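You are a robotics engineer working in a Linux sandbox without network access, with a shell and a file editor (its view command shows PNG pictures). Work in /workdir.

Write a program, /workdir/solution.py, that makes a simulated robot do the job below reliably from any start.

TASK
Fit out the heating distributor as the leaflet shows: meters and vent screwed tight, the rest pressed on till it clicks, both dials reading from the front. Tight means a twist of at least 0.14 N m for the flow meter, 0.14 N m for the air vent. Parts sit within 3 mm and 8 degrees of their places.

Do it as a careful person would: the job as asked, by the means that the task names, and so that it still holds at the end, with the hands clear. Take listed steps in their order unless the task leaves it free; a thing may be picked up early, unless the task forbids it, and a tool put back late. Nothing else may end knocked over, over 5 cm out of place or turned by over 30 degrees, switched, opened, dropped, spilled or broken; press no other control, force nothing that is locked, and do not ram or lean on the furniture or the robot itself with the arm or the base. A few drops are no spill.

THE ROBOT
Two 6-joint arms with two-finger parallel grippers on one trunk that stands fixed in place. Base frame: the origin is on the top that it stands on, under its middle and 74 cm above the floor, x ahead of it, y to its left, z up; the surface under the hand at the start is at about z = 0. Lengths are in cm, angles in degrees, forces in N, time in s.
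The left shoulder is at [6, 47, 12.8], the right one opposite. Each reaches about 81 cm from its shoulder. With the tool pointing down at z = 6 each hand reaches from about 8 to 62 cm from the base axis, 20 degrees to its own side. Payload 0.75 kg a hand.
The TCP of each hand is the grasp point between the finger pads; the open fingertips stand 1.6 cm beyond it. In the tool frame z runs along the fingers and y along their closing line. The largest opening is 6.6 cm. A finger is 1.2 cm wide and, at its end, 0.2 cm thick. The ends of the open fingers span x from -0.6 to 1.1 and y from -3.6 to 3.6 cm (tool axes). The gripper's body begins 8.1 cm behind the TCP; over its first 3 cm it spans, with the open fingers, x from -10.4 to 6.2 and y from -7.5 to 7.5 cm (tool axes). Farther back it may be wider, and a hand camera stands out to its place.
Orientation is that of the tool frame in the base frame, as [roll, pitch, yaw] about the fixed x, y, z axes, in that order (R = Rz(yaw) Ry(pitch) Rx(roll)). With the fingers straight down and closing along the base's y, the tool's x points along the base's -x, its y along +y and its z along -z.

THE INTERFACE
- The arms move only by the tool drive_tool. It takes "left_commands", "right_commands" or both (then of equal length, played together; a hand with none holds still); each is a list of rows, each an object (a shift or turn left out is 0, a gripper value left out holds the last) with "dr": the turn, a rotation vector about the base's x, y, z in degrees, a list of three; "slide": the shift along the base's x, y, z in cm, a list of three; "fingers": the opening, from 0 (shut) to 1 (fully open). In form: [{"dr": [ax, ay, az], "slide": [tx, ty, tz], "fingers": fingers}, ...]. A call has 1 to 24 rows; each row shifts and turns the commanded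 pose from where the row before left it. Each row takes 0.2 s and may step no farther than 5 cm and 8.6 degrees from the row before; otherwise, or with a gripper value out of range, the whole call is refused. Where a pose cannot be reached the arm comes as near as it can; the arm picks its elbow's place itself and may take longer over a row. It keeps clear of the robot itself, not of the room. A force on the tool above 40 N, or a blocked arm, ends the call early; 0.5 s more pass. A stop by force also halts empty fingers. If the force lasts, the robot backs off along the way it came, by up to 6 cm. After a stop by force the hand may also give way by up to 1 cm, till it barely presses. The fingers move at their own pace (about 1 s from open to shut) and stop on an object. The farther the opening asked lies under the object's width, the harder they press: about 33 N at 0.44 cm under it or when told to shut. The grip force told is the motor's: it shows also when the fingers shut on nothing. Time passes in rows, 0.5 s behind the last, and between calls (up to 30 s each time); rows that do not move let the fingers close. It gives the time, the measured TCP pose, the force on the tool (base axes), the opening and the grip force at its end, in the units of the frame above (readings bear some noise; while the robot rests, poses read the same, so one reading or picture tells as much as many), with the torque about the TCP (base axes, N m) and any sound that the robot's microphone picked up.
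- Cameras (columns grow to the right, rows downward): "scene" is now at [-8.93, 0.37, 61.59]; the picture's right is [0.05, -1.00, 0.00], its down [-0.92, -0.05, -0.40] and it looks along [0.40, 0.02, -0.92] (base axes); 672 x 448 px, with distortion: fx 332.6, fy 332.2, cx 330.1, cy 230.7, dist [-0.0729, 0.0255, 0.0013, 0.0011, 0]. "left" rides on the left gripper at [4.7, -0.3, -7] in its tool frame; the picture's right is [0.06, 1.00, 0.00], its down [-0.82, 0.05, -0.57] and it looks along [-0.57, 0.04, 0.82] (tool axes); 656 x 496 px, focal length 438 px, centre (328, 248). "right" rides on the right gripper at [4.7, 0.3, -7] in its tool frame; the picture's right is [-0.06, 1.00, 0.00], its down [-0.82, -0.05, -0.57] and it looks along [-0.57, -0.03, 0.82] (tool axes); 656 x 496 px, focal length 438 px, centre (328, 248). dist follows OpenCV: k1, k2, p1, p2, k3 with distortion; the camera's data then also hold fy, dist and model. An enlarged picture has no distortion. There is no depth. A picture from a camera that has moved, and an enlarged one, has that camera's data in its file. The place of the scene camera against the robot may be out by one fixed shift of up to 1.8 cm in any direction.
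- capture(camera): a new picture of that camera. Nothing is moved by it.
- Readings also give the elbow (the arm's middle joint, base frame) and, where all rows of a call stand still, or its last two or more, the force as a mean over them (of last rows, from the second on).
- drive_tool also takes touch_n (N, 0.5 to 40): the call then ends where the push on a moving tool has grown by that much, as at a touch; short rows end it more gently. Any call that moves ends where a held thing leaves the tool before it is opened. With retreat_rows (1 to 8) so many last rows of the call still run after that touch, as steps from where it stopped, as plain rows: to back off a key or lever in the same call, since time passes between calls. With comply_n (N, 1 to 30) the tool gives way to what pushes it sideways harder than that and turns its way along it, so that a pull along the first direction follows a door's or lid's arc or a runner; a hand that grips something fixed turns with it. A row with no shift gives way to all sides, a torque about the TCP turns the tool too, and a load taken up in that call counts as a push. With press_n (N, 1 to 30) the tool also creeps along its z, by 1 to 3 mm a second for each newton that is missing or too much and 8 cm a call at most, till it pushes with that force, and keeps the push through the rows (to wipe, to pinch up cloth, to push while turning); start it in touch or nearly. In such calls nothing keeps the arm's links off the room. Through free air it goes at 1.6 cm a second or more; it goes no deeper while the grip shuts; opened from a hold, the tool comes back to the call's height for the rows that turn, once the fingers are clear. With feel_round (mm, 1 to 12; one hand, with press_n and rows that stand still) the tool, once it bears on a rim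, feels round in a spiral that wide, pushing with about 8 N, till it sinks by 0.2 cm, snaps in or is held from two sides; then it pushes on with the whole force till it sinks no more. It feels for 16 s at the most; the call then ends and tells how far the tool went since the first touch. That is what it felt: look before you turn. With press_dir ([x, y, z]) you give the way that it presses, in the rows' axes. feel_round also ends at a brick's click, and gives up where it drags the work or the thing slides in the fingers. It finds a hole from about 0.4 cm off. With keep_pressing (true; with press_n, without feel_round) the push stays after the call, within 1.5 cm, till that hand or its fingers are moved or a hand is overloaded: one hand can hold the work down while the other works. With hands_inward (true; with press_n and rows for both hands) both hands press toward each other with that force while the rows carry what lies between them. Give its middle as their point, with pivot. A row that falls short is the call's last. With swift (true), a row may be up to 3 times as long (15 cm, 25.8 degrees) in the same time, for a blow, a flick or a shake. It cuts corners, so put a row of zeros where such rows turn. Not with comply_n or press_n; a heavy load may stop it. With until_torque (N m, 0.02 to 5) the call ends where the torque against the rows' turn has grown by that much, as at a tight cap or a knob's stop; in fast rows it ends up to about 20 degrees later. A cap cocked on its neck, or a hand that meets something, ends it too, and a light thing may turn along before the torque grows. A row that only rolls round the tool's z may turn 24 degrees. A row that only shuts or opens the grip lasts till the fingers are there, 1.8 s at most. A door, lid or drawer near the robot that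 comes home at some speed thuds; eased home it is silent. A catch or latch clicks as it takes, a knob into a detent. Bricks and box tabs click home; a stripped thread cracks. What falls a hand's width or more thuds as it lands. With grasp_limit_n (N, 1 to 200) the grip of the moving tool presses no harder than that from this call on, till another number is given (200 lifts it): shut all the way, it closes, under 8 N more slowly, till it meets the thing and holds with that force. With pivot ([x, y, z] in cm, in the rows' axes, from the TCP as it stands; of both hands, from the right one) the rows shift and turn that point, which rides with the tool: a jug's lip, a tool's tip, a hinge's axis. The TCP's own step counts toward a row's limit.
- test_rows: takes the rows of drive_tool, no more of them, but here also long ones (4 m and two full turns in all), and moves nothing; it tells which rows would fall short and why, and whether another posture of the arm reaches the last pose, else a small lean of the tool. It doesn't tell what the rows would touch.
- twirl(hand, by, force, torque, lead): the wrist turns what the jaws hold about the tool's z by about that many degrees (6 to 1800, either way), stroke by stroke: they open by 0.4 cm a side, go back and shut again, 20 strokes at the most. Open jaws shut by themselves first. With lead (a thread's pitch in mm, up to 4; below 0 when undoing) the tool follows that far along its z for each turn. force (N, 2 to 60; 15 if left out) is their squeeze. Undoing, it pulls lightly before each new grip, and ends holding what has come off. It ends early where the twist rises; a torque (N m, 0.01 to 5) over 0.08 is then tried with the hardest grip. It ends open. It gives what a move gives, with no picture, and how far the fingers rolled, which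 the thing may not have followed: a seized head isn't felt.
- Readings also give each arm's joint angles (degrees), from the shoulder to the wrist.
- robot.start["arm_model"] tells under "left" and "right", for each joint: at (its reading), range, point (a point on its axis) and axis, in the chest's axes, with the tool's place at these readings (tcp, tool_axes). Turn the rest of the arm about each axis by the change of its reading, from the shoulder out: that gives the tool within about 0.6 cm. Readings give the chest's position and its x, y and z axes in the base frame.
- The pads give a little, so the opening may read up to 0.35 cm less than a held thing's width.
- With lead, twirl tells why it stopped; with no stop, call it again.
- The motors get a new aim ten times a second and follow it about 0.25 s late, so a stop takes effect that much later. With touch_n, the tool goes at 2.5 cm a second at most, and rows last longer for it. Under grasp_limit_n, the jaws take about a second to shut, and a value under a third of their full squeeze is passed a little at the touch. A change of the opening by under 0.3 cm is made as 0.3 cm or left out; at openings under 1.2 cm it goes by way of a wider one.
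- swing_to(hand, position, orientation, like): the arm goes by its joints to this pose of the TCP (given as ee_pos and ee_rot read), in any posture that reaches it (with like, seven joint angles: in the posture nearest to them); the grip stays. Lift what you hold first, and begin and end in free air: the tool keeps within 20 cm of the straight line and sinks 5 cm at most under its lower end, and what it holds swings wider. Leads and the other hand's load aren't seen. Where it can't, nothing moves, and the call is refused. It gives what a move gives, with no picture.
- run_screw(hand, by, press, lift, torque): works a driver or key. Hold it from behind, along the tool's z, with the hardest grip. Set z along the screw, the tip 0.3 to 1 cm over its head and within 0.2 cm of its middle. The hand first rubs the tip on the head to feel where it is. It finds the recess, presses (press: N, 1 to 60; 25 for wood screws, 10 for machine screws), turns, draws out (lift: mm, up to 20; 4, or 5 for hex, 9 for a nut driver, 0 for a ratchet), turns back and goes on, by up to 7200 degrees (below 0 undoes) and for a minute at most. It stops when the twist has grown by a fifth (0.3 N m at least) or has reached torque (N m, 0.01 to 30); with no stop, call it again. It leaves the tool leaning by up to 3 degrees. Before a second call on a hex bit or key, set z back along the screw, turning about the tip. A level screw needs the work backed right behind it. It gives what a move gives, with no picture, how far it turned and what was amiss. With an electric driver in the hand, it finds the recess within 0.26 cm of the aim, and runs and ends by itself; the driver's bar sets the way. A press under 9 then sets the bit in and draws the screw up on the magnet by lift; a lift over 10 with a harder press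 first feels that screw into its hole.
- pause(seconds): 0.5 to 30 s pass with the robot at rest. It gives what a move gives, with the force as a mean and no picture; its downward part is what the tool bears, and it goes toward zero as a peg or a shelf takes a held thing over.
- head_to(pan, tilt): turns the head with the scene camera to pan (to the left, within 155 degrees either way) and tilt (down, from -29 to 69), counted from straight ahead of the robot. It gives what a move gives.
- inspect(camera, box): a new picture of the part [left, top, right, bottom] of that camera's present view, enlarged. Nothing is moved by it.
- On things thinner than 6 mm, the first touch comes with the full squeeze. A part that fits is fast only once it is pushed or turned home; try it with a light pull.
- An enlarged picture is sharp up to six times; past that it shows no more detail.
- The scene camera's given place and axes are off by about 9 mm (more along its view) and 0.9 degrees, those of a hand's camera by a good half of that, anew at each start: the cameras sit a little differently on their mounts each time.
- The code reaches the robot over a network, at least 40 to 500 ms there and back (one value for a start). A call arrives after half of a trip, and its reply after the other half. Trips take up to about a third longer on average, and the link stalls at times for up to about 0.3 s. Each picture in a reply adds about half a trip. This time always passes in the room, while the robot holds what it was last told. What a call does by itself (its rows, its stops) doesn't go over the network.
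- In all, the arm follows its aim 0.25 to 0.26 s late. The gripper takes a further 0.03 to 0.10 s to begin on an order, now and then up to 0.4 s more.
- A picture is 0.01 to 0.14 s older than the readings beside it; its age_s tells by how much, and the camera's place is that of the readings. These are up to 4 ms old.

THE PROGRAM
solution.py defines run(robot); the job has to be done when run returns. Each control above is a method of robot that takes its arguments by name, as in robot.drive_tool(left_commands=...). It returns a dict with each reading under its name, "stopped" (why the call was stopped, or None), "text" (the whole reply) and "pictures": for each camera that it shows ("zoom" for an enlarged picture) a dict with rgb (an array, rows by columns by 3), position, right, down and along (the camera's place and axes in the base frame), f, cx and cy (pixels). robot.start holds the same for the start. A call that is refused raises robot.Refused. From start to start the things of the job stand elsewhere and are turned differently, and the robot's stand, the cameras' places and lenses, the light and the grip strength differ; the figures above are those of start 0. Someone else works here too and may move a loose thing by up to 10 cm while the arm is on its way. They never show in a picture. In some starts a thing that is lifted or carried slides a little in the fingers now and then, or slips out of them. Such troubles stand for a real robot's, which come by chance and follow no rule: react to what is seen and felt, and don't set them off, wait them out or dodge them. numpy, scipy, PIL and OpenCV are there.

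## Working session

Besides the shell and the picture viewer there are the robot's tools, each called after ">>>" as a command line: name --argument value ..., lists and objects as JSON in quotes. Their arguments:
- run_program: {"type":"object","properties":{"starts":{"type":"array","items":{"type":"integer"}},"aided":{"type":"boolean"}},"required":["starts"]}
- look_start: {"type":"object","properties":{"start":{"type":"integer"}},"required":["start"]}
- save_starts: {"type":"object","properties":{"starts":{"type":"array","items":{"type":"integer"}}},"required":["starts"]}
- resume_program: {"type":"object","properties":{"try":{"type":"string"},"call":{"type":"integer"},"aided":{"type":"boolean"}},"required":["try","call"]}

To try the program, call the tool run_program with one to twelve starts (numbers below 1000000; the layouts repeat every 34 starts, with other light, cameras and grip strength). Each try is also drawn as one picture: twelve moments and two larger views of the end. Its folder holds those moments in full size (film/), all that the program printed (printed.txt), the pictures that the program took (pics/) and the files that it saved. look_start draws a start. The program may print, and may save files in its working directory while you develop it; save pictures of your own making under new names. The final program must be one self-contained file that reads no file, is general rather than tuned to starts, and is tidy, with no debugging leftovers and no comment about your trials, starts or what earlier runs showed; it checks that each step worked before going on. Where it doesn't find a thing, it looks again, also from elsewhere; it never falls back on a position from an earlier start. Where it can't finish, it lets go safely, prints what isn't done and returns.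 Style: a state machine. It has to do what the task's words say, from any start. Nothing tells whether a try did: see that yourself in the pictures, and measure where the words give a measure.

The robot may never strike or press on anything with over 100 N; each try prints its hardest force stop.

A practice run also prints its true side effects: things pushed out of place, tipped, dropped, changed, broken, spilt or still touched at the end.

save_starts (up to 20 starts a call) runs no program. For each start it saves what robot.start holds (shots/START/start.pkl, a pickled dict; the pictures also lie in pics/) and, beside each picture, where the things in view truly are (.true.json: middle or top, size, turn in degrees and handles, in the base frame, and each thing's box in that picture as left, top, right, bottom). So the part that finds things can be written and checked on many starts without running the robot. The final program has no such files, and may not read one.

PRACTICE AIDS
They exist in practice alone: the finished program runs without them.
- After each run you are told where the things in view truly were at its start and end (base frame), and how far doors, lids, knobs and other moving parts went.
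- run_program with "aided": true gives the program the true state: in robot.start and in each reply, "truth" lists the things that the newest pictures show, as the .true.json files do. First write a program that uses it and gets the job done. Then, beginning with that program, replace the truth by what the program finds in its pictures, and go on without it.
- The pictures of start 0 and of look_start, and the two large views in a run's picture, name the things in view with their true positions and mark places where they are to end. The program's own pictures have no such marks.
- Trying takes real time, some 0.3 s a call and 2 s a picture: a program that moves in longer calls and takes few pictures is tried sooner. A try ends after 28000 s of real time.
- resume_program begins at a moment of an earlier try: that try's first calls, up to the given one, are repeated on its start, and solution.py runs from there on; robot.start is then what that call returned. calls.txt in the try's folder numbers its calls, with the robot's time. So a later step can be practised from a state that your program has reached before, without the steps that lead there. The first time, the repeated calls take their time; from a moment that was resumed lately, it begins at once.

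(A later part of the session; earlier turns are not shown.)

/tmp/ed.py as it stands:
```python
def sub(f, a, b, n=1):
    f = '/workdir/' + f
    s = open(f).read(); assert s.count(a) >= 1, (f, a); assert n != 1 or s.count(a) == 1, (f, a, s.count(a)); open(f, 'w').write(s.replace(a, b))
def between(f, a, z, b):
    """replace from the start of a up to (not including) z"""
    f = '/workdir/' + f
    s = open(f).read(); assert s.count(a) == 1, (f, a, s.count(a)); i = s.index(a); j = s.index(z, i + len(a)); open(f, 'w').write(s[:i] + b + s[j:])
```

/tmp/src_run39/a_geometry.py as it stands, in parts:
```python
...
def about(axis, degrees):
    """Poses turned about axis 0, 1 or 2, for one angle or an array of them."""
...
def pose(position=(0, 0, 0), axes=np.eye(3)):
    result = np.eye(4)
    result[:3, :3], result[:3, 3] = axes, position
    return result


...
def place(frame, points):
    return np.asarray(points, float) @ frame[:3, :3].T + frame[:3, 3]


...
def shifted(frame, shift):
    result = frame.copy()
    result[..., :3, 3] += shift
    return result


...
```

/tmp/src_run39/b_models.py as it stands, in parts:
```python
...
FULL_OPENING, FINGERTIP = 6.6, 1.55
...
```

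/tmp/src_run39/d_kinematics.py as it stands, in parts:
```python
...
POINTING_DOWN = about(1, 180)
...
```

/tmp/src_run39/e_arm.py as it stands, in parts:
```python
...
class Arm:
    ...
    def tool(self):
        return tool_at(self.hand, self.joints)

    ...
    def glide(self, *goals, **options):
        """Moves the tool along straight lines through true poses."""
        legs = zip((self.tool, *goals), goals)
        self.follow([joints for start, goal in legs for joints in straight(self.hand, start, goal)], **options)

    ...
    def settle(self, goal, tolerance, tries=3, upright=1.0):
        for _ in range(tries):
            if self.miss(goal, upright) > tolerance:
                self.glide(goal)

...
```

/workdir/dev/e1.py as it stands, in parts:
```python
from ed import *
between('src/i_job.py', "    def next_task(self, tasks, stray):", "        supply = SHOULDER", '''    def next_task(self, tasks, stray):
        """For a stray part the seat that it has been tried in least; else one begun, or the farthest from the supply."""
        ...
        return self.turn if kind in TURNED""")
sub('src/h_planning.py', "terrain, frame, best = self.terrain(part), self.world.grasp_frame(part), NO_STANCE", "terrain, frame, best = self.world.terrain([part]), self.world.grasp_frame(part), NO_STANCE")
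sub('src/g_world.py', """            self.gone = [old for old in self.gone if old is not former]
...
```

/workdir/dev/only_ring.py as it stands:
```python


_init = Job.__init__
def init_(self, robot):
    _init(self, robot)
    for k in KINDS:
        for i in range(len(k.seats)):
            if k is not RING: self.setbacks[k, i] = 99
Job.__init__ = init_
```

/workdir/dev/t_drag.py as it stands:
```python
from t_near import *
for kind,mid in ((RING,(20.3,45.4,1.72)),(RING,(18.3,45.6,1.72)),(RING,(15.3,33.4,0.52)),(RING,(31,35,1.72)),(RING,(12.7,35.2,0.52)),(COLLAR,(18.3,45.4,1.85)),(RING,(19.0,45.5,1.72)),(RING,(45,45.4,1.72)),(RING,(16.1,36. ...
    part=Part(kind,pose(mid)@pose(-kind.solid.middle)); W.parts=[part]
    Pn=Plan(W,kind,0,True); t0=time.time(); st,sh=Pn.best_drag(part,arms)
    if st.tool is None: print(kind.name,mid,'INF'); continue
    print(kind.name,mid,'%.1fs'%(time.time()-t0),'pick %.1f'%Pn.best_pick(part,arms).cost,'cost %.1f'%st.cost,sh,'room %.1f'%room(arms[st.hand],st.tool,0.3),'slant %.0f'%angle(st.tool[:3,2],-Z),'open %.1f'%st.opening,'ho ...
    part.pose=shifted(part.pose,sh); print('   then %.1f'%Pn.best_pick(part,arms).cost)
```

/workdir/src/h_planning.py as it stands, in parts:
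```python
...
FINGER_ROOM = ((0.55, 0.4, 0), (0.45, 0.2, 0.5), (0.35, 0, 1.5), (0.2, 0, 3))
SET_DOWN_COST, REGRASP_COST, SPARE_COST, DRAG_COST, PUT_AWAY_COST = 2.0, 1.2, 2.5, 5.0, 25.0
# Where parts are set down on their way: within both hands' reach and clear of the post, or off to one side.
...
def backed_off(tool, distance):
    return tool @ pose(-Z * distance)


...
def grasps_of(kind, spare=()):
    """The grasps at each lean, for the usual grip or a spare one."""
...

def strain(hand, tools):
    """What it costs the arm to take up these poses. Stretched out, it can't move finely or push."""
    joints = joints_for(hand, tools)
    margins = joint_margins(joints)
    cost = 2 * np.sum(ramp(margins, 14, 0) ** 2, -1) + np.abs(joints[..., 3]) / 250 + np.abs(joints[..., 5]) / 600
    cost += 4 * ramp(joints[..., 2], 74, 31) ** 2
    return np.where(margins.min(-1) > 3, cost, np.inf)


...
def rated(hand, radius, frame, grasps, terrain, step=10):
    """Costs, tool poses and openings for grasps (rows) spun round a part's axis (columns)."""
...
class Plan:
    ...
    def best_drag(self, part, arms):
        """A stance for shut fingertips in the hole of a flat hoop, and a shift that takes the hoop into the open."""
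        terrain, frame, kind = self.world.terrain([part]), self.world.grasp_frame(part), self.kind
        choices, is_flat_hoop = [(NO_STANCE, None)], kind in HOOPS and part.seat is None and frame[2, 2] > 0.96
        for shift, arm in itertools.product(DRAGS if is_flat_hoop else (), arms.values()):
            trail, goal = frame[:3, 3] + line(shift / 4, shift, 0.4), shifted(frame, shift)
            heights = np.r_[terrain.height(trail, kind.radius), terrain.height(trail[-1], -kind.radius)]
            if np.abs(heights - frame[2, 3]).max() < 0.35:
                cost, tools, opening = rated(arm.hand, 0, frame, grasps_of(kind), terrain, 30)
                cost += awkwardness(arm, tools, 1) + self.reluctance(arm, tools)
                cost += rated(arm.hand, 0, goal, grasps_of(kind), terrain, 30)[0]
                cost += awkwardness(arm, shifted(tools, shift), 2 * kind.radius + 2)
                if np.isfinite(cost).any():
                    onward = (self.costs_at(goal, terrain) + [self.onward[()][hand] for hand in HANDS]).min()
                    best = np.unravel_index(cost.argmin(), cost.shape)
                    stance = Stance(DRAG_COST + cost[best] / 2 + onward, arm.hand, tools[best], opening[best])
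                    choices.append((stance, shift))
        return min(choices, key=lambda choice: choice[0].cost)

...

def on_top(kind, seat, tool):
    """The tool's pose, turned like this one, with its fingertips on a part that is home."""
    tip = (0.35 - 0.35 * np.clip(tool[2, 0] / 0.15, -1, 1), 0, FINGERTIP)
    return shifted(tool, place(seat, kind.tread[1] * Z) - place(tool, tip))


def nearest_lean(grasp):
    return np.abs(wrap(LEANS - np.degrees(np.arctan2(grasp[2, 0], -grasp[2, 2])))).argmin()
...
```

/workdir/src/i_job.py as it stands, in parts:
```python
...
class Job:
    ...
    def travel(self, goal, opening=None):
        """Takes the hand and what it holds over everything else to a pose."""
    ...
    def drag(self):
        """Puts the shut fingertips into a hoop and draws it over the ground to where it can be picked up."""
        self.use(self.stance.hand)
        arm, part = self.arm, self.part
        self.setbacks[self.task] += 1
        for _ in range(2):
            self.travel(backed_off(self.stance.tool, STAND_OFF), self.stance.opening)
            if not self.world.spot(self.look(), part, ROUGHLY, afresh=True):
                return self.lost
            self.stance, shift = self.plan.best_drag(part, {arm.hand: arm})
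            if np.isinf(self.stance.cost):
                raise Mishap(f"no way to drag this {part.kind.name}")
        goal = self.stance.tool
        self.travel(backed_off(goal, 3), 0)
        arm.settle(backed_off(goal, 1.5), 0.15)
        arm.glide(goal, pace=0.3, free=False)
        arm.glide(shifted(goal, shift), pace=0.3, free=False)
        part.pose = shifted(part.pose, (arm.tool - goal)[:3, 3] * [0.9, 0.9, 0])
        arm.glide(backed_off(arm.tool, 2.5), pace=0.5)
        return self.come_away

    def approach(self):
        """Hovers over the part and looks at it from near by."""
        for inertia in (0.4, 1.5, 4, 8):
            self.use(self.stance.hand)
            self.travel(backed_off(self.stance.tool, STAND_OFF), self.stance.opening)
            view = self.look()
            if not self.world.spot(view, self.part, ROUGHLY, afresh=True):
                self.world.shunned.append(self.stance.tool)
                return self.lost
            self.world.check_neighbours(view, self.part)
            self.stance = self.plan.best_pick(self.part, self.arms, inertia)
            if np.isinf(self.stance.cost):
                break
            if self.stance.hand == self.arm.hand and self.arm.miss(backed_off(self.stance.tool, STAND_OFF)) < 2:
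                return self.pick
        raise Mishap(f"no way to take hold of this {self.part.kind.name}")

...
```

```bash
cd /workdir/dev && python3 - <<'EOF'
from ed import sub, between
f='src/h_planning.py'
sub(f,'''def on_top(kind, seat, tool):
    """The tool's pose, turned like this one, with its fingertips on a part that is home."""
    tip = (0.35 - 0.35 * np.clip(tool[2, 0] / 0.15, -1, 1), 0, FINGERTIP)
    return shifted(tool, place(seat, kind.tread[1] * Z) - place(tool, tip))


''','')
sub(f,'''def strain(hand, tools):''','''def on_top(kind, frame, tool):
    """The tool's pose, turned like this one, with its fingertips on top of a part."""
    tip = (0.35 - 0.35 * np.clip(tool[2, 0] / 0.15, -1, 1), 0, FINGERTIP)
    return shifted(tool, place(frame, kind.tread[1] * Z) - place(tool, tip))


def hooks_of(kind):
    """Poses of the shut hand with one corner of its tip in a hoop's hole: no deeper, or it would wedge there."""
    return np.array([on_top(kind, pose(-0.35 * Z), about(1, lean) @ POINTING_DOWN) for lean in (-40, -30, 30, 40)])


def strain(hand, tools):''')
sub(f,'rated(arm.hand, 0, frame, grasps_of(kind), terrain, 30)','rated(arm.hand, 0, frame, hooks_of(kind), terrain, 20)')
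sub(f,'rated(arm.hand, 0, goal, grasps_of(kind), terrain, 30)','rated(arm.hand, 0, goal, hooks_of(kind), terrain, 20)')
sub(f,'2.0, 1.2, 2.5, 5.0, 25.0','2.0, 1.2, 2.5, 6.0, 25.0')
f='src/i_job.py'
between(f,'''        goal = self.stance.tool
        self.travel(backed_off(goal, 3), 0)''','''    def approach(self):''','''        goal = self.stance.tool
        self.travel(backed_off(shifted(goal, Z), 2), 0)
        arm.settle(shifted(goal, 0.8 * Z), 0.12)
        with suppress(Overload):
            arm.glide(goal, pace=0.2, free=False)
            arm.glide(shifted(goal, shift), pace=0.2, free=False)
            part.pose = shifted(part.pose, 0.85 * shift)
        arm.glide(shifted(arm.tool, 2 * Z), pace=0.3)
        return self.come_away

''')
EOF
cd /workdir && ./mk.sh && cd dev && python3 t_drag.py; awk 'length>120{print FILENAME": "FNR}' ../src/*.py; cd /workdir;  ./mk.sh dev/hook.py dev/only_ring.py
```

```text
adaptor ring (20.3, 45.4, 1.72) 0.0s pick 6.0 cost 6.8 [ 2.25 -3.9   0.  ] room 2.6 slant 30 open 1.1 hover [-13.  -5. 128.   3.  86.   6.]
   then 0.3
adaptor ring (18.3, 45.6, 1.72) 0.0s pick 8.1 cost 9.5 [ 3.9  -2.25  0.  ] room 0.6 slant 30 open 1.1 hover [ -3.  -8. 132.  -2.  86.  -3.]
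   then 0.3
adaptor ring (15.3, 33.4, 0.52) 0.1s pick 2.0 cost 6.8 [-0.  -4.5  0. ] room 4.5 slant 30 open 1.1 hover [-58.   1. 125.   1.  85.   2.]
   then 0.4
adaptor ring (31, 35, 1.72) 0.2s pick 0.3 cost 6.8 [-4.5  0.   0. ] room 15.9 slant 30 open 1.1 hover [-24.  18.  98.  -2.  94.  -3.]
   then 0.3
adaptor ring (12.7, 35.2, 0.52) 0.1s pick 4.6 cost 7.3 [-0.  -4.5  0. ] room 1.5 slant 30 open 1.1 hover [-70.  -5. 132.   5.  83.   8.]
   then 0.4
lock collar (18.3, 45.4, 1.85) 0.0s pick 8.1 cost 10.3 [ 3.9  -2.25  0.  ] room 0.8 slant 40 open 1.1 hover [-15.   2. 126.   3.  92.   4.]
   then 1.4
adaptor ring (19.0, 45.5, 1.72) 0.0s pick 5.6 cost 7.4 [ 3.9  -2.25  0.  ] room 1.3 slant 30 open 1.1 hover [ -3.  -7. 131.  -2.  86.  -3.]
   then 0.3
adaptor ring (45, 45.4, 1.72) INF
adaptor ring (16.1, 36.5, 0.52) 0.0s pick 2.9 cost 6.9 [-0.  -4.5  0. ] room 2.5 slant 30 open 1.1 hover [-53.  -3. 129.   4.  84.   6.]
   then 0.4
```

>>> run_program --starts '[17,51,221,255]' --aided true

```text
start 17: the program ran to its end; ended at 197 s after 160 calls; force stops 0; side effects: none; picture: runs/041_start17/film.png
truly, at the start (base frame, cm): heating distributor middle [31.5, 5.6, 5.5], turned -90.0 degrees; flow meter middle [42.0, 43.5, 4.8], turned -90.0 degrees; flow meter middle [42.0, 37.9, 4.8], turned -90.0 degrees; flow meter middle [42.0, 32.3, 4.8], turned -90.0 degrees; flow meter middle [42.0, 26.7, 4.8], turned -90.0 degrees; air vent middle [42.0, -32.2, 5.2], turned -90.0 degrees; lock collar middle [37.0, 28.7, 1.9], turned 22.0 degrees; lock collar middle [31.6, 28.7, 1.9], turned 7.0 degrees; lock collar middle [48.0, 40.7, 1.5], turned -74.0 degrees; lock collar middle [26.5, 27.5, 1.9], turned 21.0 degrees; adaptor ring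 middle [37.2, 40.7, 1.8], turned -61.0 degrees; adaptor ring middle [29.2, 35.5, 1.8], turned 42.0 degrees; adaptor ring middle [13.6, 33.5, 0.6], turned 38.0 degrees; adaptor ring middle [18.3, 45.6, 1.8], turned -135.0 degrees; actuator head middle [45.7, 3.1, 3.2], turned -84.0 degrees; actuator head middle [58.2, -23.0, 2.0], turned 175.0 degrees
truly, at the end (base frame, cm): heating distributor middle [31.5, 5.6, 5.5], turned -90.0 degrees; flow meter middle [42.0, 43.5, 4.8], turned -90.0 degrees; flow meter middle [42.0, 37.9, 4.8], turned -90.0 degrees; flow meter middle [42.0, 32.3, 4.8], turned -90.0 degrees; flow meter middle [42.0, 26.7, 4.8], turned -90.0 degrees; air vent middle [42.0, -32.2, 5.2], turned -90.0 degrees; lock collar middle [37.0, 28.7, 1.9], turned 22.0 degrees; lock collar middle [31.6, 28.7, 1.9], turned 7.0 degrees; lock collar middle [48.0, 40.7, 1.5], turned -74.0 degrees; lock collar middle [26.5, 27.5, 1.9], turned 21.0 degrees; adaptor ring middle [27.9, 1.8, 8.6], turned -114.0 degrees; adaptor ring middle [27.9, -3.7, 8.6], turned 27.0 degrees; adaptor ring middle [27.9, 7.3, 8.6], turned -41.0 degrees; adaptor ring middle [27.9, 12.8, 8.6], turned -173.0 degrees; actuator head middle [46.1, 3.1, 3.2], turned 11.0 degrees; actuator head middle [58.2, -23.0, 2.0], turned 175.0 degrees
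Not done: flow meter 1, flow meter 2, flow meter 3, flow meter 4, air vent 1, lock collar 1, lock collar 2, lock collar 3, lock collar 4, actuator head 1, actuator head 2, actuator head 3, actuator head 4, red dial 1, blue dial 1

start 51: the program ran to its end; ended at 836 s after 666 calls; force stops 0; side effects: none; picture: runs/041_start51/film.png
truly, at the start (base frame, cm): heating distributor middle [31.5, 5.6, 5.5], turned -90.0 degrees; flow meter middle [42.0, 43.5, 4.8], turned -90.0 degrees; flow meter middle [42.0, 37.9, 4.8], turned -90.0 degrees; flow meter middle [42.0, 32.3, 4.8], turned -90.0 degrees; flow meter middle [42.0, 26.7, 4.8], turned -90.0 degrees; air vent middle [42.0, -32.2, 5.2], turned -90.0 degrees; lock collar middle [37.0, 28.7, 1.9], turned 22.0 degrees; lock collar middle [31.6, 28.7, 1.9], turned 7.0 degrees; lock collar middle [48.0, 40.7, 1.5], turned -74.0 degrees; lock collar middle [26.5, 27.5, 1.9], turned 21.0 degrees; adaptor ring middle [37.2, 40.7, 1.8], turned -61.0 degrees; adaptor ring middle [29.2, 35.5, 1.8], turned 42.0 degrees; adaptor ring middle [13.6, 33.5, 0.6], turned 38.0 degrees; adaptor ring middle [18.3, 45.6, 1.8], turned -135.0 degrees; actuator head middle [45.7, 3.1, 3.2], turned -84.0 degrees; actuator head middle [58.2, -23.0, 2.0], turned 175.0 degrees
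truly, at the end (base frame, cm): heating distributor middle [31.5, 5.6, 5.5], turned -90.0 degrees; flow meter middle [42.0, 43.5, 4.8], turned -90.0 degrees; flow meter middle [42.0, 37.9, 4.8], turned -90.0 degrees; flow meter middle [42.0, 32.3, 4.8], turned -90.0 degrees; flow meter middle [42.0, 26.7, 4.8], turned -90.0 degrees; air vent middle [42.0, -32.2, 5.2], turned -90.0 degrees; lock collar middle [37.0, 28.7, 1.9], turned 22.0 degrees; lock collar middle [31.6, 28.7, 1.9], turned 7.0 degrees; lock collar middle [48.0, 40.7, 1.5], turned -74.0 degrees; lock collar middle [26.5, 27.5, 1.9], turned 21.0 degrees; adaptor ring middle [27.9, -3.7, 8.6], turned -88.0 degrees; adaptor ring middle [27.9, 1.8, 8.6], turned 12.0 degrees; adaptor ring middle [11.0, 40.2, 0.6], turned 37.0 degrees; adaptor ring middle [20.2, 44.7, 2.7], turned -110.0 degrees; actuator head middle [46.1, 3.1, 3.2], turned 11.0 degrees; actuator head middle [58.2, -23.0, 2.0], turned 175.0 degrees
pick: the adaptor ring isn't where it was
Not done: flow meter 1, flow meter 2, flow meter 3, flow meter 4, air vent 1, lock collar 1, lock collar 2, lock collar 3, lock collar 4, adaptor ring 1, adaptor ring 2, actuator head 1, actuator head 2, actuator head 3, actuator head 4, red dial 1, blue dial 1

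start 221: the program ran to its end; ended at 200 s after 147 calls; force stops 0; side effects: none; picture: runs/041_start221/film.png
truly, at the start (base frame, cm): heating distributor middle [31.5, 5.6, 5.5], turned -90.0 degrees; flow meter middle [42.0, 43.5, 4.8], turned -90.0 degrees; flow meter middle [42.0, 37.9, 4.8], turned -90.0 degrees; flow meter middle [42.0, 32.3, 4.8], turned -90.0 degrees; flow meter middle [42.0, 26.7, 4.8], turned -90.0 degrees; air vent middle [42.0, -32.2, 5.2], turned -90.0 degrees; lock collar middle [37.0, 28.7, 1.9], turned 22.0 degrees; lock collar middle [31.6, 28.7, 1.9], turned 7.0 degrees; lock collar middle [48.0, 40.7, 1.5], turned -74.0 degrees; lock collar middle [26.5, 27.5, 1.9], turned 21.0 degrees; adaptor ring middle [37.2, 40.7, 1.8], turned -61.0 degrees; adaptor ring middle [29.2, 35.5, 1.8], turned 42.0 degrees; adaptor ring middle [13.6, 33.5, 0.6], turned 38.0 degrees; adaptor ring middle [18.3, 45.6, 1.8], turned -135.0 degrees; actuator head middle [45.7, 3.1, 3.2], turned -84.0 degrees; actuator head middle [58.2, -23.0, 2.0], turned 175.0 degrees
truly, at the end (base frame, cm): heating distributor middle [31.5, 5.6, 5.5], turned -90.0 degrees; flow meter middle [42.0, 43.5, 4.8], turned -90.0 degrees; flow meter middle [42.0, 37.9, 4.8], turned -90.0 degrees; flow meter middle [42.0, 32.3, 4.8], turned -90.0 degrees; flow meter middle [42.0, 26.7, 4.8], turned -90.0 degrees; air vent middle [42.0, -32.2, 5.2], turned -90.0 degrees; lock collar middle [37.0, 28.7, 1.9], turned 22.0 degrees; lock collar middle [31.6, 28.7, 1.9], turned 7.0 degrees; lock collar middle [48.0, 40.7, 1.5], turned -74.0 degrees; lock collar middle [26.5, 27.5, 1.9], turned 21.0 degrees; adaptor ring middle [27.9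, 1.8, 8.6], turned -110.0 degrees; adaptor ring middle [27.9, -3.7, 8.6], turned 21.0 degrees; adaptor ring middle [27.9, 7.3, 8.6], turned -22.0 degrees; adaptor ring middle [27.9, 12.8, 8.6], turned 179.0 degrees; actuator head middle [45.3, 3.0, 3.2], turned -178.0 degrees; actuator head middle [58.2, -23.0, 2.0], turned 175.0 degrees
Not done: flow meter 1, flow meter 2, flow meter 3, flow meter 4, air vent 1, lock collar 1, lock collar 2, lock collar 3, lock collar 4, actuator head 1, actuator head 2, actuator head 3, actuator head 4, red dial 1, blue dial 1

start 255: the program ran to its end; ended at 1126 s after 972 calls; force stops 4, the hardest at 57 N; side effects: none; picture: runs/041_start255/film.png
truly, at the start (base frame, cm): heating distributor middle [31.5, 5.6, 5.5], turned -90.0 degrees; flow meter middle [42.0, 43.5, 4.8], turned -90.0 degrees; flow meter middle [42.0, 37.9, 4.8], turned -90.0 degrees; flow meter middle [42.0, 32.3, 4.8], turned -90.0 degrees; flow meter middle [42.0, 26.7, 4.8], turned -90.0 degrees; air vent middle [42.0, -32.2, 5.2], turned -90.0 degrees; lock collar middle [37.0, 28.7, 1.9], turned 22.0 degrees; lock collar middle [31.6, 28.7, 1.9], turned 7.0 degrees; lock collar middle [48.0, 40.7, 1.5], turned -74.0 degrees; lock collar middle [26.5, 27.5, 1.9], turned 21.0 degrees; adaptor ring middle [37.2, 40.7, 1.8], turned -61.0 degrees; adaptor ring middle [29.2, 35.5, 1.8], turned 42.0 degrees; adaptor ring middle [13.6, 33.5, 0.6], turned 38.0 degrees; adaptor ring middle [18.3, 45.6, 1.8], turned -135.0 degrees; actuator head middle [45.7, 3.1, 3.2], turned -84.0 degrees; actuator head middle [58.2, -23.0, 2.0], turned 175.0 degrees
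truly, at the end (base frame, cm): heating distributor middle [31.5, 5.6, 5.5], turned -90.0 degrees; flow meter middle [42.0, 43.5, 4.8], turned -90.0 degrees; flow meter middle [42.0, 37.9, 4.8], turned -89.0 degrees; flow meter middle [42.0, 32.3, 4.8], turned -90.0 degrees; flow meter middle [42.0, 26.7, 4.8], turned -90.0 degrees; air vent middle [42.0, -32.2, 5.2], turned -90.0 degrees; lock collar middle [37.0, 28.7, 1.9], turned 22.0 degrees; lock collar middle [31.6, 28.7, 1.9], turned 7.0 degrees; lock collar middle [48.0, 40.7, 1.5], turned -75.0 degrees; lock collar middle [22.2, 23.4, 1.9], turned 23.0 degrees; adaptor ring middle [27.9, 7.3, 8.6], turned -34.0 degrees; adaptor ring middle [27.9, 1.8, 8.6], turned -66.0 degrees; adaptor ring middle [27.9, -3.7, 8.6], turned -117.0 degrees; adaptor ring middle [18.3, 45.6, 1.8], turned -135.0 degrees; actuator head middle [45.3, 3.1, 3.2], turned -178.0 degrees; actuator head middle [58.2, -23.0, 2.0], turned 175.0 degrees
pick: stopped in row 1 (left hand): the force on the tool passed its limit at 57 N (the readings are from after the stop); the commanded pose is now the measured one
pick: stopped in row 1 (left hand): the force on the tool passed its limit at 51 N (the readings are from after the stop); the commanded pose is now the measured one
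pick: stopped in row 1 (left hand): the force on the tool passed its limit at 46 N (the readings are from after the stop); the commanded pose is now the measured one
pick: something is in the fingers' way
drag: no way to drag this adaptor ring
drag: no way to drag this adaptor ring
drag: no way to drag this adaptor ring
drag: no way to drag this adaptor ring
drag: no way to drag this adaptor ring
drag: no way to drag this adaptor ring
drag: no way to drag this adaptor ring
drag: no way to drag this adaptor ring
Not done: flow meter 1, flow meter 2, flow meter 3, flow meter 4, air vent 1, lock collar 1, lock collar 2, lock collar 3, lock collar 4, adaptor ring 4, actuator head 1, actuator head 2, actuator head 3, actuator head 4, red dial 1, blue dial 1
```

```bash
cd /workdir; for s in 17 221; do echo == $s; n=$(grep -a -m1 '^DRAG' runs/041_start$s/log.txt | sed -E 's/DRAG #([0-9]+).*/\1/'); W=170 ./L 41 $s $n $((n+18)) | grep -v "^CHOOSE\|  D " | head -14; done; echo == 51;  W=170 ./L 41 51 85 175 | grep -v "^CHOOSE\|  D " | head -70
```

```text
== 17
 spot #122 True sup 0.70 agr 0.82 shr 0.90 n1 moved [-0. -0.01 0.05] 0 tilt 0 seat [0.01 -0. 0.05] TRUE [0.01 0.12 -0.02] tilt 0 yaw -41.0 z [8.0, 9.1]
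DRAG #122 t151 cpu20 ('adaptor ring', 0) left sb0.0 at [20.26 45.37 1.7] tilt 0 cost 7.8 left slant 40 open 1.1 elbow 139
 spot #124 True sup 0.76 agr 0.80 shr 1.00 n2 moved [0.03 -0.15 -0.02] 0 tilt 0 TRUE [-0.04 0.19 0.12] tilt 0 yaw -135.0 z [1.2, 2.3]
 spot #126 True sup 0.79 agr 0.89 shr 1.00 n2 moved [-0.07 0.07 -0.] 0 tilt 0 TRUE [0.03 0.11 0.12] tilt 0 yaw -135.0 z [1.2, 2.3]
 settle 1 [-0.01 0.03 0.01]
 down #129 [-0.03 0.02 -0.03] F [0.9, 0.8, 6.3] T [-0.08, 0.39, 0.06] w 0.00/26
 down #130 [-0.02 -0.02 -0.09] F [-10.7, 3.3, 2.8] T [0.01, -0.22, -0.06] w 0.00/26
COME_AWAY #131 t166 cpu20 ('adaptor ring', 0) left sb1.0
 spot #134 True sup 0.80 agr 0.93 shr 1.00 n2 moved [-0.04 0.15 -0.06] 0 tilt 0 TRUE [0.01 0.17 0.18] tilt 0 yaw -131.0 z [1.2, 2.3]
APPROACH #134 t169 cpu21 ('adaptor ring', 0) left sb1.0 at [23.49 43.53 1.62] tilt 0 cost 0.2 left slant 0 open 4.3 elbow 151
 spot #136 True sup 0.62 agr 0.81 shr 1.00 n2 moved [0.07 0.04 0.13] 0 tilt 0 TRUE [-0.07 0.13 0.05] tilt 0 yaw -131.0 z [1.2, 2.3]
PICK #136 t172 cpu21 ('adaptor ring', 0) left sb1.0 at [23.56 43.57 1.75] tilt 0 cost 0.0 left slant 0 open 4.3 elbow 151
 spot #138 True sup 0.68 agr 0.81 shr 1.00 n1 moved [-0.01 0. 0.07] 0 tilt 0 TRUE [-0.06 0.13 -0.02] tilt 0 yaw -131.0 z [1.2, 2.3]
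 settle 0 [0.04 -0.03 0.03]
== 221
 spot #113 True sup 0.79 agr 0.88 shr 0.91 n1 moved [-0.01 -0.01 0.03] 0 tilt 0 seat [0.01 -0.02 0.03] TRUE [0.02 0.12 0.03] tilt 0 yaw -22.0 z [8.0, 9.1]
DRAG #113 t155 cpu21 ('adaptor ring', 0) left sb0.0 at [19.96 45.37 1.67] tilt 0 cost 8.2 left slant 40 open 1.1 elbow 139
 spot #115 True sup 0.77 agr 0.80 shr 1.00 n2 moved [0.26 -0.21 0.] 0 tilt 0 TRUE [-0.3 0.2 0.13] tilt 0 yaw -135.0 z [1.2, 2.3]
 spot #117 True sup 0.78 agr 0.80 shr 1.00 n2 moved [-0.06 -0.03 -0.] 0 tilt 0 TRUE [-0.24 0.23 0.13] tilt 0 yaw -135.0 z [1.2, 2.3]
 settle 1 [0.01 -0.07 -0.02]
 down #120 [-0.05 -0.05 0.03] F [1.5, 4.7, 13.7] T [-0.15, 0.22, 0.0] w 0.00/20
 down #121 [-0.8 0.32 0.08] F [-15.9, 5.6, 12.1] T [0.16, 0.16, -0.23] w 0.00/20
COME_AWAY #122 t170 cpu22 ('adaptor ring', 0) left sb1.0
 spot #125 True sup 0.77 agr 0.85 shr 1.00 n2 moved [-1.11 0.03 -0.06] 0 tilt 0 TRUE [-0.19 0.25 0.2] tilt 0 yaw -130.0 z [1.2, 2.3]
APPROACH #125 t173 cpu22 ('adaptor ring', 0) left sb1.0 at [22.36 43.26 1.6] tilt 0 cost 0.3 left slant 0 open 4.3 elbow 153
 spot #127 True sup 0.71 agr 0.90 shr 1.00 n2 moved [0.1 0.15 0.05] 0 tilt 0 TRUE [-0.28 0.09 0.14] tilt 0 yaw -130.0 z [1.2, 2.3]
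PICK #127 t176 cpu22 ('adaptor ring', 0) left sb1.0 at [22.46 43.41 1.66] tilt 0 cost 0.1 left slant 0 open 4.3 elbow 153
 spot #129 True sup 0.67 agr 0.87 shr 1.00 n1 moved [-0.01 -0.04 0.14] 0 tilt 0 TRUE [-0.28 0.13 -0.] tilt 0 yaw -130.0 z [1.2, 2.3]
 settle 0 [-0.01 0.05 0.]
== 51
 spot #86 True sup 0.76 agr 0.96 shr 1.00 n2 moved [0.17 -0.06 -0.06] 0 tilt 0 TRUE [-0.14 0.07 0.17] tilt 0 yaw 38.0 z [0.0, 1.1]
PICK #86 t114 cpu20 ('adaptor ring', 1) left sb0.0 at [15.33 33.42 0.43] tilt 0 cost 1.7 left slant 15 open 4.3 elbow 145
 spot #88 False sup 0.02 agr 0.00 shr 1.00 n1 moved [0. 0. 0.] 0 tilt 0 
 spot #88 False sup 0.07 agr 0.00 shr 0.81 n1 moved [0. 0. 0.] 0 tilt 0 
MISHAP #88 pick the adaptor ring isn't where it was
RECOVER #88 t115 cpu20 ('adaptor ring', 1) left sb1.0
APPROACH #90 t118 cpu20 ('adaptor ring', 1) left sb1.0 at [15.33 33.42 0.43] tilt 0 cost 2.4 left slant 20 open 4.3 elbow 143
 spot #92 False sup 0.02 agr 0.00 shr 1.00 n1 moved [0. 0. 0.] 0 tilt 0 
LOST #92 t119 cpu20 ('adaptor ring', 1) left sb1.0
 survey scene [4, 1, 4, 1, 4, 1, 1] missing [0, 0, 0, 1, 0, 0, 0]
SEARCH #102 t123 cpu25 ('adaptor ring', 1) left sb1.7
 survey scene [4, 1, 4, 1, 4, 1, 1] missing [0, 0, 0, 1, 0, 0, 0]
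 D 0.77 424 [0.16 -0.04 0.04 -0.02 -0.15 0.02]
 D 0.76 491 [-0.21 -0.06 -0.05 0. 0.16 -0.09]
 D 0.66 408 [-0.2 -0.03 -0.07 -0.04 0.02 0.24]
 D 0.76 273 [0.18 0.04 0.09 0.18 -0.21 -0.33]
DRAG #155 t193 cpu36 ('adaptor ring', 1) right sb1.7 at [20.34 45.36 1.73] tilt 0 cost 7.7 left slant 30 open 1.1 elbow 140
 spot #158 True sup 0.77 agr 0.86 shr 1.00 n2 moved [-0.06 -0.07 0.02] 0 tilt 0 TRUE [0.11 0.18 0.06] tilt 0 yaw -135.0 z [1.2, 2.3]
 spot #160 True sup 0.78 agr 0.87 shr 1.00 n2 moved [-0.04 0.03 -0.02] 0 tilt 0 TRUE [0.15 0.15 0.08] tilt 0 yaw -135.0 z [1.2, 2.3]
 settle 3 [-0.04 0.09 0.04]
 down #165 [-0.03 0.04 -0.01] F [1.1, 0.9, 5.4] T [0.01, 0.36, 0.02] w 0.00/18
 down #166 [-0. -0.01 -0.04] F [-10.2, 3.1, -0.3] T [-0.07, -0.38, -0.11] w 0.00/18
COME_AWAY #167 t208 cpu36 ('adaptor ring', 1) left sb2.7
 spot #170 False sup 0.13 agr 0.21 shr 1.00 n1 moved [0. 0. 0.] 0 tilt 0 TRUE [-1.29 1.11 0.98] tilt 90 yaw -110.0 z [0.7, 4.7]
LOST #170 t211 cpu36 ('adaptor ring', 1) left sb2.7
 survey scene [4, 1, 4, 0, 4, 1, 1] missing [0, 0, 0, 2, 0, 0, 0]
```

```bash
cd /workdir && W=170 ./L 41 255 100 260 | grep -v "^CHOOSE\|  D \|survey" | head -75
```

```text
 spot #100 False sup 0.05 agr 0.01 shr 1.00 n1 moved [0. 0. 0.] 0 tilt 0 TRUE [-0.12 0.19 0.16] tilt 180 yaw -94.0 z [1.2, 2.3]
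LOST #100 t131 cpu35 ('adaptor ring', 3) right sb4.9
SEARCH #110 t136 cpu41 ('adaptor ring', 3) right sb5.6
 D 0.72 434 [0.4 -0.3 0.09 -0.02 0.03 -0.22]
APPROACH #126 t157 cpu48 ('adaptor ring', 3) left sb5.6 at [25. -13.04 1.61] tilt 0 cost 4.1 right slant 25 open 3.9 elbow 125
 spot #129 True sup 0.67 agr 0.97 shr 1.00 n1 moved [0.11 0.37 0.21] 0 tilt 0 
 D none
 spot #131 True sup 0.70 agr 0.98 shr 1.00 n2 moved [-0.06 -0.11 -0.02] 0 tilt 0 
PICK #131 t168 cpu49 ('adaptor ring', 3) right sb5.6 at [25.05 -12.78 1.81] tilt 0 cost 2.6 right slant 20 open 4.3 elbow 111
 spot #133 True sup 0.74 agr 0.96 shr 1.00 n1 moved [-0.01 0.03 0.02] 0 tilt 0 
 settle 0 [-0.02 0.02 0.01]
 shut #136 tool moved [-0.02 0. -0.05] F [1.6, -0.7, 1.0] T [0.11, 0.0, 0.08] w 3.03/32
 hold #138 True sup 0.66 agr 0.94 shr 1.00 n6 moved [-0.01 -0.05 -0.12] turn 0.8 grip [0.31 -0.05 1.23] w 3.03 
CARRY #138 t174 cpu50 ('adaptor ring', 3) right sb5.6
 D none
 hold #140 True sup 0.70 agr 0.76 shr 1.00 n1 moved [0.01 0. -0.01] turn 0.2 grip [0.32 -0.05 1.22] w 3.03 
PERCH #140 t179 cpu51 ('adaptor ring', 3) right sb5.6 at [27.97 -9.7 11.83] tilt 1 cost 1.4 right slant 19 open 4.3 elbow 108
 settle 1 [0.12 -0.09 -0.02]
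 D 0.55 583 [0.04 -0.01 -0.07 -0.04 0.03 -0.06]
 hold #143 True sup 0.69 agr 0.76 shr 0.99 n1 moved [0. 0. 0.] turn 0.0 grip [0.32 -0.04 1.22] w 3.00 
 settle 1 [-0.03 -0.02 0.02]
 down #145 [-0.03 0.06 -0.01] rel [-0.06 -0.04 0.54] [0.03 0.26] F [0.0, 1.7, 5.9] T [-0.37, 0.13, -0.03] w 3.00/32
 down #146 [-0.05 0.03 -0.04] rel [-0.03 -0.06 -0.09] [0.16 0.28] F [0.2, 1.6, 5.0] T [-0.31, 0.13, -0.01] w 3.00/32
 D 0.58 613 [0.02 0.03 -0.02 0.04 -0.03 -0.13]
 hold #147 True sup 0.70 agr 0.89 shr 0.76 n1 moved [-0. -0. 0.] turn 0.3 grip [0.32 -0.05 1.22] w 3.00 
 D 0.56 997 [-0.02 -0.01 -0. 0.08 -0.02 0.21]
 spot #150 True sup 0.77 agr 0.88 shr 0.66 n1 moved [-0.2 0.02 -0.51] 10 tilt 9 seat [0. -0.16 -0.51] 
PRESS_ON_TOP #150 t187 cpu52 ('adaptor ring', 3) right sb5.6 at [28.14 -9.55 8.07] tilt 9 cost 0.2 right slant 0 open 4.3 elbow 89
 D none
 spot #152 True sup 0.71 agr 0.88 shr 0.74 n1 moved [-0.02 0.01 -0.03] 1 tilt 10 seat [-0. -0.18 -0.54] 
 settle 2 [0.01 -0.05 -0.06]
 down #156 [-0.01 -0.01 0.1] F [0.1, 1.4, 5.8] T [-0.31, 0.17, -0.04] w 2.40/0
 push -12.0 [-0.53 -0.05 -1.23 -0.86 2.05 -0.49] F [-0.2, 1.0, 3.7] T [0.11, -0.15, 0.04] w 2.40/0
 push -16.0 [-0.69 -0.19 -1.54 -1.22 2.45 -0.7] F [1.1, 2.8, 8.2] T [-0.45, 0.05, 0.08] w 2.43/0
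 push -20.0 [-0.69 -0.19 -1.55 -1.13 2.63 -0.99] F [2.6, 3.4, 15.3] T [-0.34, -0.1, -0.05] w 2.43/2
 push -24.0 [-0.69 -0.18 -1.55 -0.94 2.76 -0.99] F [6.2, 8.9, 19.8] T [-0.68, 0.08, 0.01] w 2.43/1
 D none
 spot #163 False sup 0.23 agr 0.10 shr 0.91 n7 moved [0. 0. 0.] 0 tilt 0 seat [0. 0. 0.] 
LOST #163 t200 cpu52 ('adaptor ring', 3) right sb7.1
 D none
APPROACH #173 t206 cpu59 ('adaptor ring', 3) right sb7.8 at [20.26 -17.53 1.64] tilt 0 cost 0.3 right slant 0 open 4.3 elbow 122
 spot #175 False sup 0.11 agr 0.02 shr 0.96 n1 moved [0. 0. 0.] 0 tilt 0 TRUE [-0.09 0.09 0.16] tilt 180 yaw -109.0 z [1.2, 2.3]
LOST #175 t216 cpu60 ('adaptor ring', 3) right sb7.8
APPROACH #176 t216 cpu61 ('adaptor ring', 3) right sb8.5 at [20.52 -11.78 1.88] tilt 0 cost 0.1 right slant 0 open 4.3 elbow 109
 spot #178 True sup 0.74 agr 0.98 shr 1.00 n2 moved [-0.12 -0.18 -0.06] 0 tilt 0 
PICK #178 t218 cpu61 ('adaptor ring', 3) right sb8.5 at [20.4 -11.97 1.81] tilt 0 cost 0.0 right slant 0 open 4.3 elbow 110
 spot #180 True sup 0.77 agr 0.97 shr 1.00 n1 moved [0.01 0.01 -0.01] 0 tilt 0 
 settle 0 [0.04 -0.08 0.02]
 shut #183 tool moved [0. -0. -0.01] F [0.3, -1.1, -0.3] T [0.12, -0.04, 0.03] w 3.06/32
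 hold #185 True sup 0.71 agr 0.78 shr 1.00 n1 moved [-0.03 -0.04 -0.11] turn 0.1 grip [0.27 -0.04 1.08] w 3.06 
CARRY #185 t224 cpu61 ('adaptor ring', 3) right sb8.5
 D none
 hold #187 True sup 0.73 agr 0.81 shr 1.00 n1 moved [-0. -0. -0.] turn 0.2 grip [0.27 -0.04 1.08] w 3.06 
PERCH #187 t227 cpu61 ('adaptor ring', 3) right sb8.5 at [28.12 -9.58 11.93] tilt 0 cost 0.1 right slant 0 open 4.3 elbow 90
 settle 1 [0. 0.01 0.04]
 D none
 hold #190 True sup 0.75 agr 0.82 shr 1.00 n1 moved [0. 0. 0.] turn 0.3 grip [0.27 -0.04 1.08] w 3.06 
 settle 0 [-0.07 -0.03 -0.]
 down #191 [0.09 0. -0.02] rel [-0. 0.09 0.53] [-0.19 -0.28] F [0.0, 2.3, 5.4] T [-0.38, 0.11, -0.06] w 3.06/32
 down #192 [0.12 0.06 -0.03] rel [-0.06 0.13 -0.08] [-0.24 -0.2] F [0.5, 2.1, 5.3] T [-0.35, 0.09, -0.04] w 3.06/32
 hold #193 True sup 0.73 agr 0.85 shr 0.83 n1 moved [-0. -0. 0.01] turn 0.2 grip [0.27 -0.04 1.09] w 3.06 
PRESS #193 t232 cpu62 ('adaptor ring', 3) right sb8.5
 push -6.0 rel [0.19 -0.15 -0.56] [-0.63 0.55] F [3.1, 4.7, 12.8] T [-0.28, 0.21, 0.03] w 3.06/32
 D none
 spot #197 True sup 0.66 agr 0.92 shr 0.69 n1 moved [-0.25 -0.06 -0.51] 6 tilt 5 seat [0.26 -0.34 -0.51] 
PRESS_ON_TOP #197 t235 cpu63 ('adaptor ring', 3) right sb10.0 at [27.97 -9.83 8.12] tilt 5 cost 0.1 right slant 0 open 4.3 elbow 89
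 D none
 spot #199 True sup 0.67 agr 0.91 shr 0.66 n1 moved [-0. 0.04 -0.09] 1 tilt 7 seat [0.23 -0.34 -0.59] 
 settle 1 [0.02 0.04 0.08]
 down #202 [-0.02 -0.02 -0.12] F [0.9, 1.5, 5.5] T [-0.35, 0.1, -0.05] w 2.46/0
 push -12.0 [0. -0.06 -0.44 0.14 0.13 -0.19] F [5.5, 5.1, 15.1] T [-0.26, -0.07, 0.1] w 2.46/0
 push -16.0 [0.07 -0.08 -0.47 0.47 0.38 -0.58] F [5.7, 4.9, 18.4] T [-0.17, -0.08, 0.06] w 2.46/0
 push -20.0 [0.08 -0.1 -0.47 0.68 0.68 -0.66] F [6.5, 3.7, 20.3] T [0.04, -0.22, 0.09] w 2.46/0
 push -24.0 [0.07 -0.09 -0.48 0.64 0.77 -0.66] F [10.5, 10.4, 28.4] T [-0.6, 0.12, 0.06] w 2.46/0
 push -28.0 [0.07 -0.1 -0.48 0.69 0.9 -0.85] F [11.0, 9.4, 31.6] T [-0.54, 0.09, 0.1] w 2.46/0
```

```bash
cd /workdir && W=190 ./L 41 255 0 60 | head -20; ls runs/041_start255 | head -20; ls runs/041_start255/pics | head -20; grep -n "def find_site" -A32 src/f_finding.py; grep -n "def balance" -A26 src/*.py
```

```text
GET_BEARINGS #0 t0 cpu0 None left sb0.0
 survey scene [4, 1, 4, 4, 4, 1, 1] missing [0, 0, 0, 0, 0, 0, 0]
 survey scene [4, 1, 4, 4, 4, 1, 1] missing [0, 0, 0, 0, 0, 0, 0]
CHOOSE #27 t40 cpu15 None right sb0.0
APPROACH #27 t40 cpu16 ('adaptor ring', 3) right sb0.0 at [38.6 34.85 1.72] tilt 0 cost 2.3 left slant 0 open 4.3 elbow 117
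 spot #30 False sup 0.07 agr 0.06 shr 1.00 n1 moved [0. 0. 0.] 0 tilt 0 TRUE [-0.09 0.08 0.08] tilt 0 yaw -61.0 z [1.2, 2.3]
LOST #30 t50 cpu16 ('adaptor ring', 3) left sb0.0
 survey left [4, 1, 4, 4, 4, 1, 1] missing [0, 0, 0, 0, 0, 0, 0]
CHOOSE #31 t50 cpu16 ('adaptor ring', 3) left sb0.7
APPROACH #31 t50 cpu17 ('adaptor ring', 3) left sb0.7 at [30.41 29.88 1.72] tilt 0 cost 2.2 left slant 0 open 4.3 elbow 128
 spot #33 False sup 0.11 agr 0.07 shr 1.00 n1 moved [0. 0. 0.] 0 tilt 0 TRUE [-0.05 0.08 0.08] tilt 0 yaw 42.0 z [1.2, 2.3]
LOST #33 t52 cpu17 ('adaptor ring', 3) left sb0.7
 survey left [4, 1, 4, 4, 4, 1, 1] missing [0, 0, 0, 0, 0, 0, 0]
CHOOSE #34 t52 cpu17 ('adaptor ring', 3) left sb1.4
APPROACH #34 t52 cpu18 ('adaptor ring', 3) left sb1.4 at [30.6 35.35 1.79] tilt 0 cost 2.1 left slant 0 open 4.3 elbow 133
 spot #36 True sup 0.80 agr 0.99 shr 1.00 n2 moved [-0.14 -0.17 0.06] 0 tilt 0 
PICK #36 t55 cpu18 ('adaptor ring', 3) left sb1.4 at [30.46 35.18 1.85] tilt 0 cost 2.1 left slant 0 open 4.3 elbow 133
 spot #38 True sup 0.79 agr 0.98 shr 1.00 n1 moved [0.04 -0.02 0.09] 0 tilt 0 
 settle 3 [0.07 -0.13 0.09]
 shut #44 tool moved [0.03 0.1 -0.01] F [2.2, -0.3, 0.5] T [0.06, -0.1, -0.06] w 3.06/32
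calls.txt
d0030_spot.pkl
d0033_spot.pkl
d0065_hold.pkl
d0076_spot.pkl
d0088_spot.pkl
d0100_spot.pkl
d0110_survey.pkl
d0118_survey.pkl
d0138_hold.pkl
d0163_spot.pkl
d0175_spot.pkl
d0220_hold.pkl
d0223_hold.pkl
d0225_hold.pkl
d0236_spot.pkl
d0239_spot.pkl
d0249_survey.pkl
d0257_survey.pkl
d0261_spot.pkl
000_left.json
000_left.png
000_right.json
000_right.png
000_scene.json
000_scene.png
004_scene.json
004_scene.png
005_zoom.json
005_zoom.png
006_zoom.json
006_zoom.png
007_zoom.json
007_zoom.png
008_zoom.json
008_zoom.png
009_zoom.json
009_zoom.png
010_zoom.json
010_zoom.png
46:def find_site(view, marks, yaws):
47-    """Where on the table a pattern of painted marks fits best, and how well."""
48-    maps = {(point[2], paint): None for point, paint, _ in marks}
49-    for height, paint in maps:
50-        shown = paints_of(view.sample(plan_at(height)))[paint]
51-        maps[height, paint] = np.pad(cv2.GaussianBlur(shown, (0, 0), 0.8), 120)
52-    best, (rows, columns) = (0, None), PLAN.shape[:2]
53-    for yaw in yaws:
54-        score = np.zeros((rows, columns), np.float32)
55-        for point, paint, weight in marks:
56-            i, j = np.round(place(about(2, yaw), point)[:2] / PLAN_CELL).astype(int) + 120
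57-            score += weight * maps[point[2], paint][i:i + rows, j:j + columns]
58-        if score.max() > best[0]:
59-            best = score.max(), pose((*PLAN.reshape(-1, 2)[score.argmax()], 0)) @ about(2, yaw)
60-    return best[1], best[0] / sum(max(weight, 0) for _, _, weight in marks)
61-
62-
63-def paints_seen(kind, eye, points):
64-    """The paint and the distance of a part on each line of sight, in the part's own frame; no paint beside it."""
65-    met = kind.solid.meet(eye, unit(points.reshape(-1, 3) - eye)).reshape(*points.shape[:-1], -1)
66-    return np.where(np.isfinite(met.min(-1)), kind.solid.paints[met.argmin(-1)], ""), met.min(-1)
67-
68-
69-@functools.cache
70-def stamp_of(kind, slant):
71-    """A part's paints, a rim round them and the grain of its edges, its axis at this slant to the line of sight."""
72-    count = 2 * int((kind.solid.size + 0.5) / STAMP_CELL)
73-    steps = np.arange(-count, count + 1) * STAMP_CELL / 2
74-    to_part = pose(kind.solid.middle) @ about(1, -slant)
75-    eye = place(to_part, -40 * Z)
76-    seen, _ = paints_seen(kind, eye, place(to_part, np.pad(grid(steps, steps), ((0, 0), (0, 0), (0, 1)))))
77-    rim = cv2.dilate((seen != "").astype(np.uint8), np.ones((7, 7))) > (seen != "")
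78-    points, tangents = kind.solid.edges(eye)
src/f_finding.py:32:def balance(view, bench, others):
src/f_finding.py-33-    """Takes out the picture's brightness and colour cast, going by the board and the table."""
src/f_finding.py-34-    points = view.at_height(grid(*(np.linspace(4, n - 5, 45) for n in view.size)), BOARD_TOP)
src/f_finding.py-35-    local = place(inverse(bench), points)[..., :2]
src/f_finding.py-36-    seen = view.bare(points, others) & np.all((local > TABLE_LOW) & (local < TABLE_HIGH), -1)
src/f_finding.py-37-    board = np.all(np.abs(local) < BOARD_HALF, -1)
src/f_finding.py-38-    if np.sum(seen & board) > 150:
src/f_finding.py-39-        seen &= board
src/f_finding.py-40-    if seen.sum() > 20:
src/f_finding.py-41-        ratios = view.sample(points) / np.where(board[..., None], BOARD_COLOUR, TABLE_COLOUR)
src/f_finding.py-42-        ratios = np.log(ratios[seen] + 0.01)
src/f_finding.py-43-        view.gain *= np.exp(np.median(ratios - ratios[:, 1:2], 0) + np.percentile(ratios[:, 1], 60))
src/f_finding.py-44-
src/f_finding.py-45-
src/f_finding.py-46-def find_site(view, marks, yaws):
src/f_finding.py-47-    """Where on the table a pattern of painted marks fits best, and how well."""
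src/f_finding.py-48-    maps = {(point[2], paint): None for point, paint, _ in marks}
src/f_finding.py-49-    for height, paint in maps:
src/f_finding.py-50-        shown = paints_of(view.sample(plan_at(height)))[paint]
src/f_finding.py-51-        maps[height, paint] = np.pad(cv2.GaussianBlur(shown, (0, 0), 0.8), 120)
src/f_finding.py-52-    best, (rows, columns) = (0, None), PLAN.shape[:2]
src/f_finding.py-53-    for yaw in yaws:
src/f_finding.py-54-        score = np.zeros((rows, columns), np.float32)
src/f_finding.py-55-        for point, paint, weight in marks:
src/f_finding.py-56-            i, j = np.round(place(about(2, yaw), point)[:2] / PLAN_CELL).astype(int) + 120
src/f_finding.py-57-            score += weight * maps[point[2], paint][i:i + rows, j:j + columns]
src/f_finding.py-58-        if score.max() > best[0]:
```

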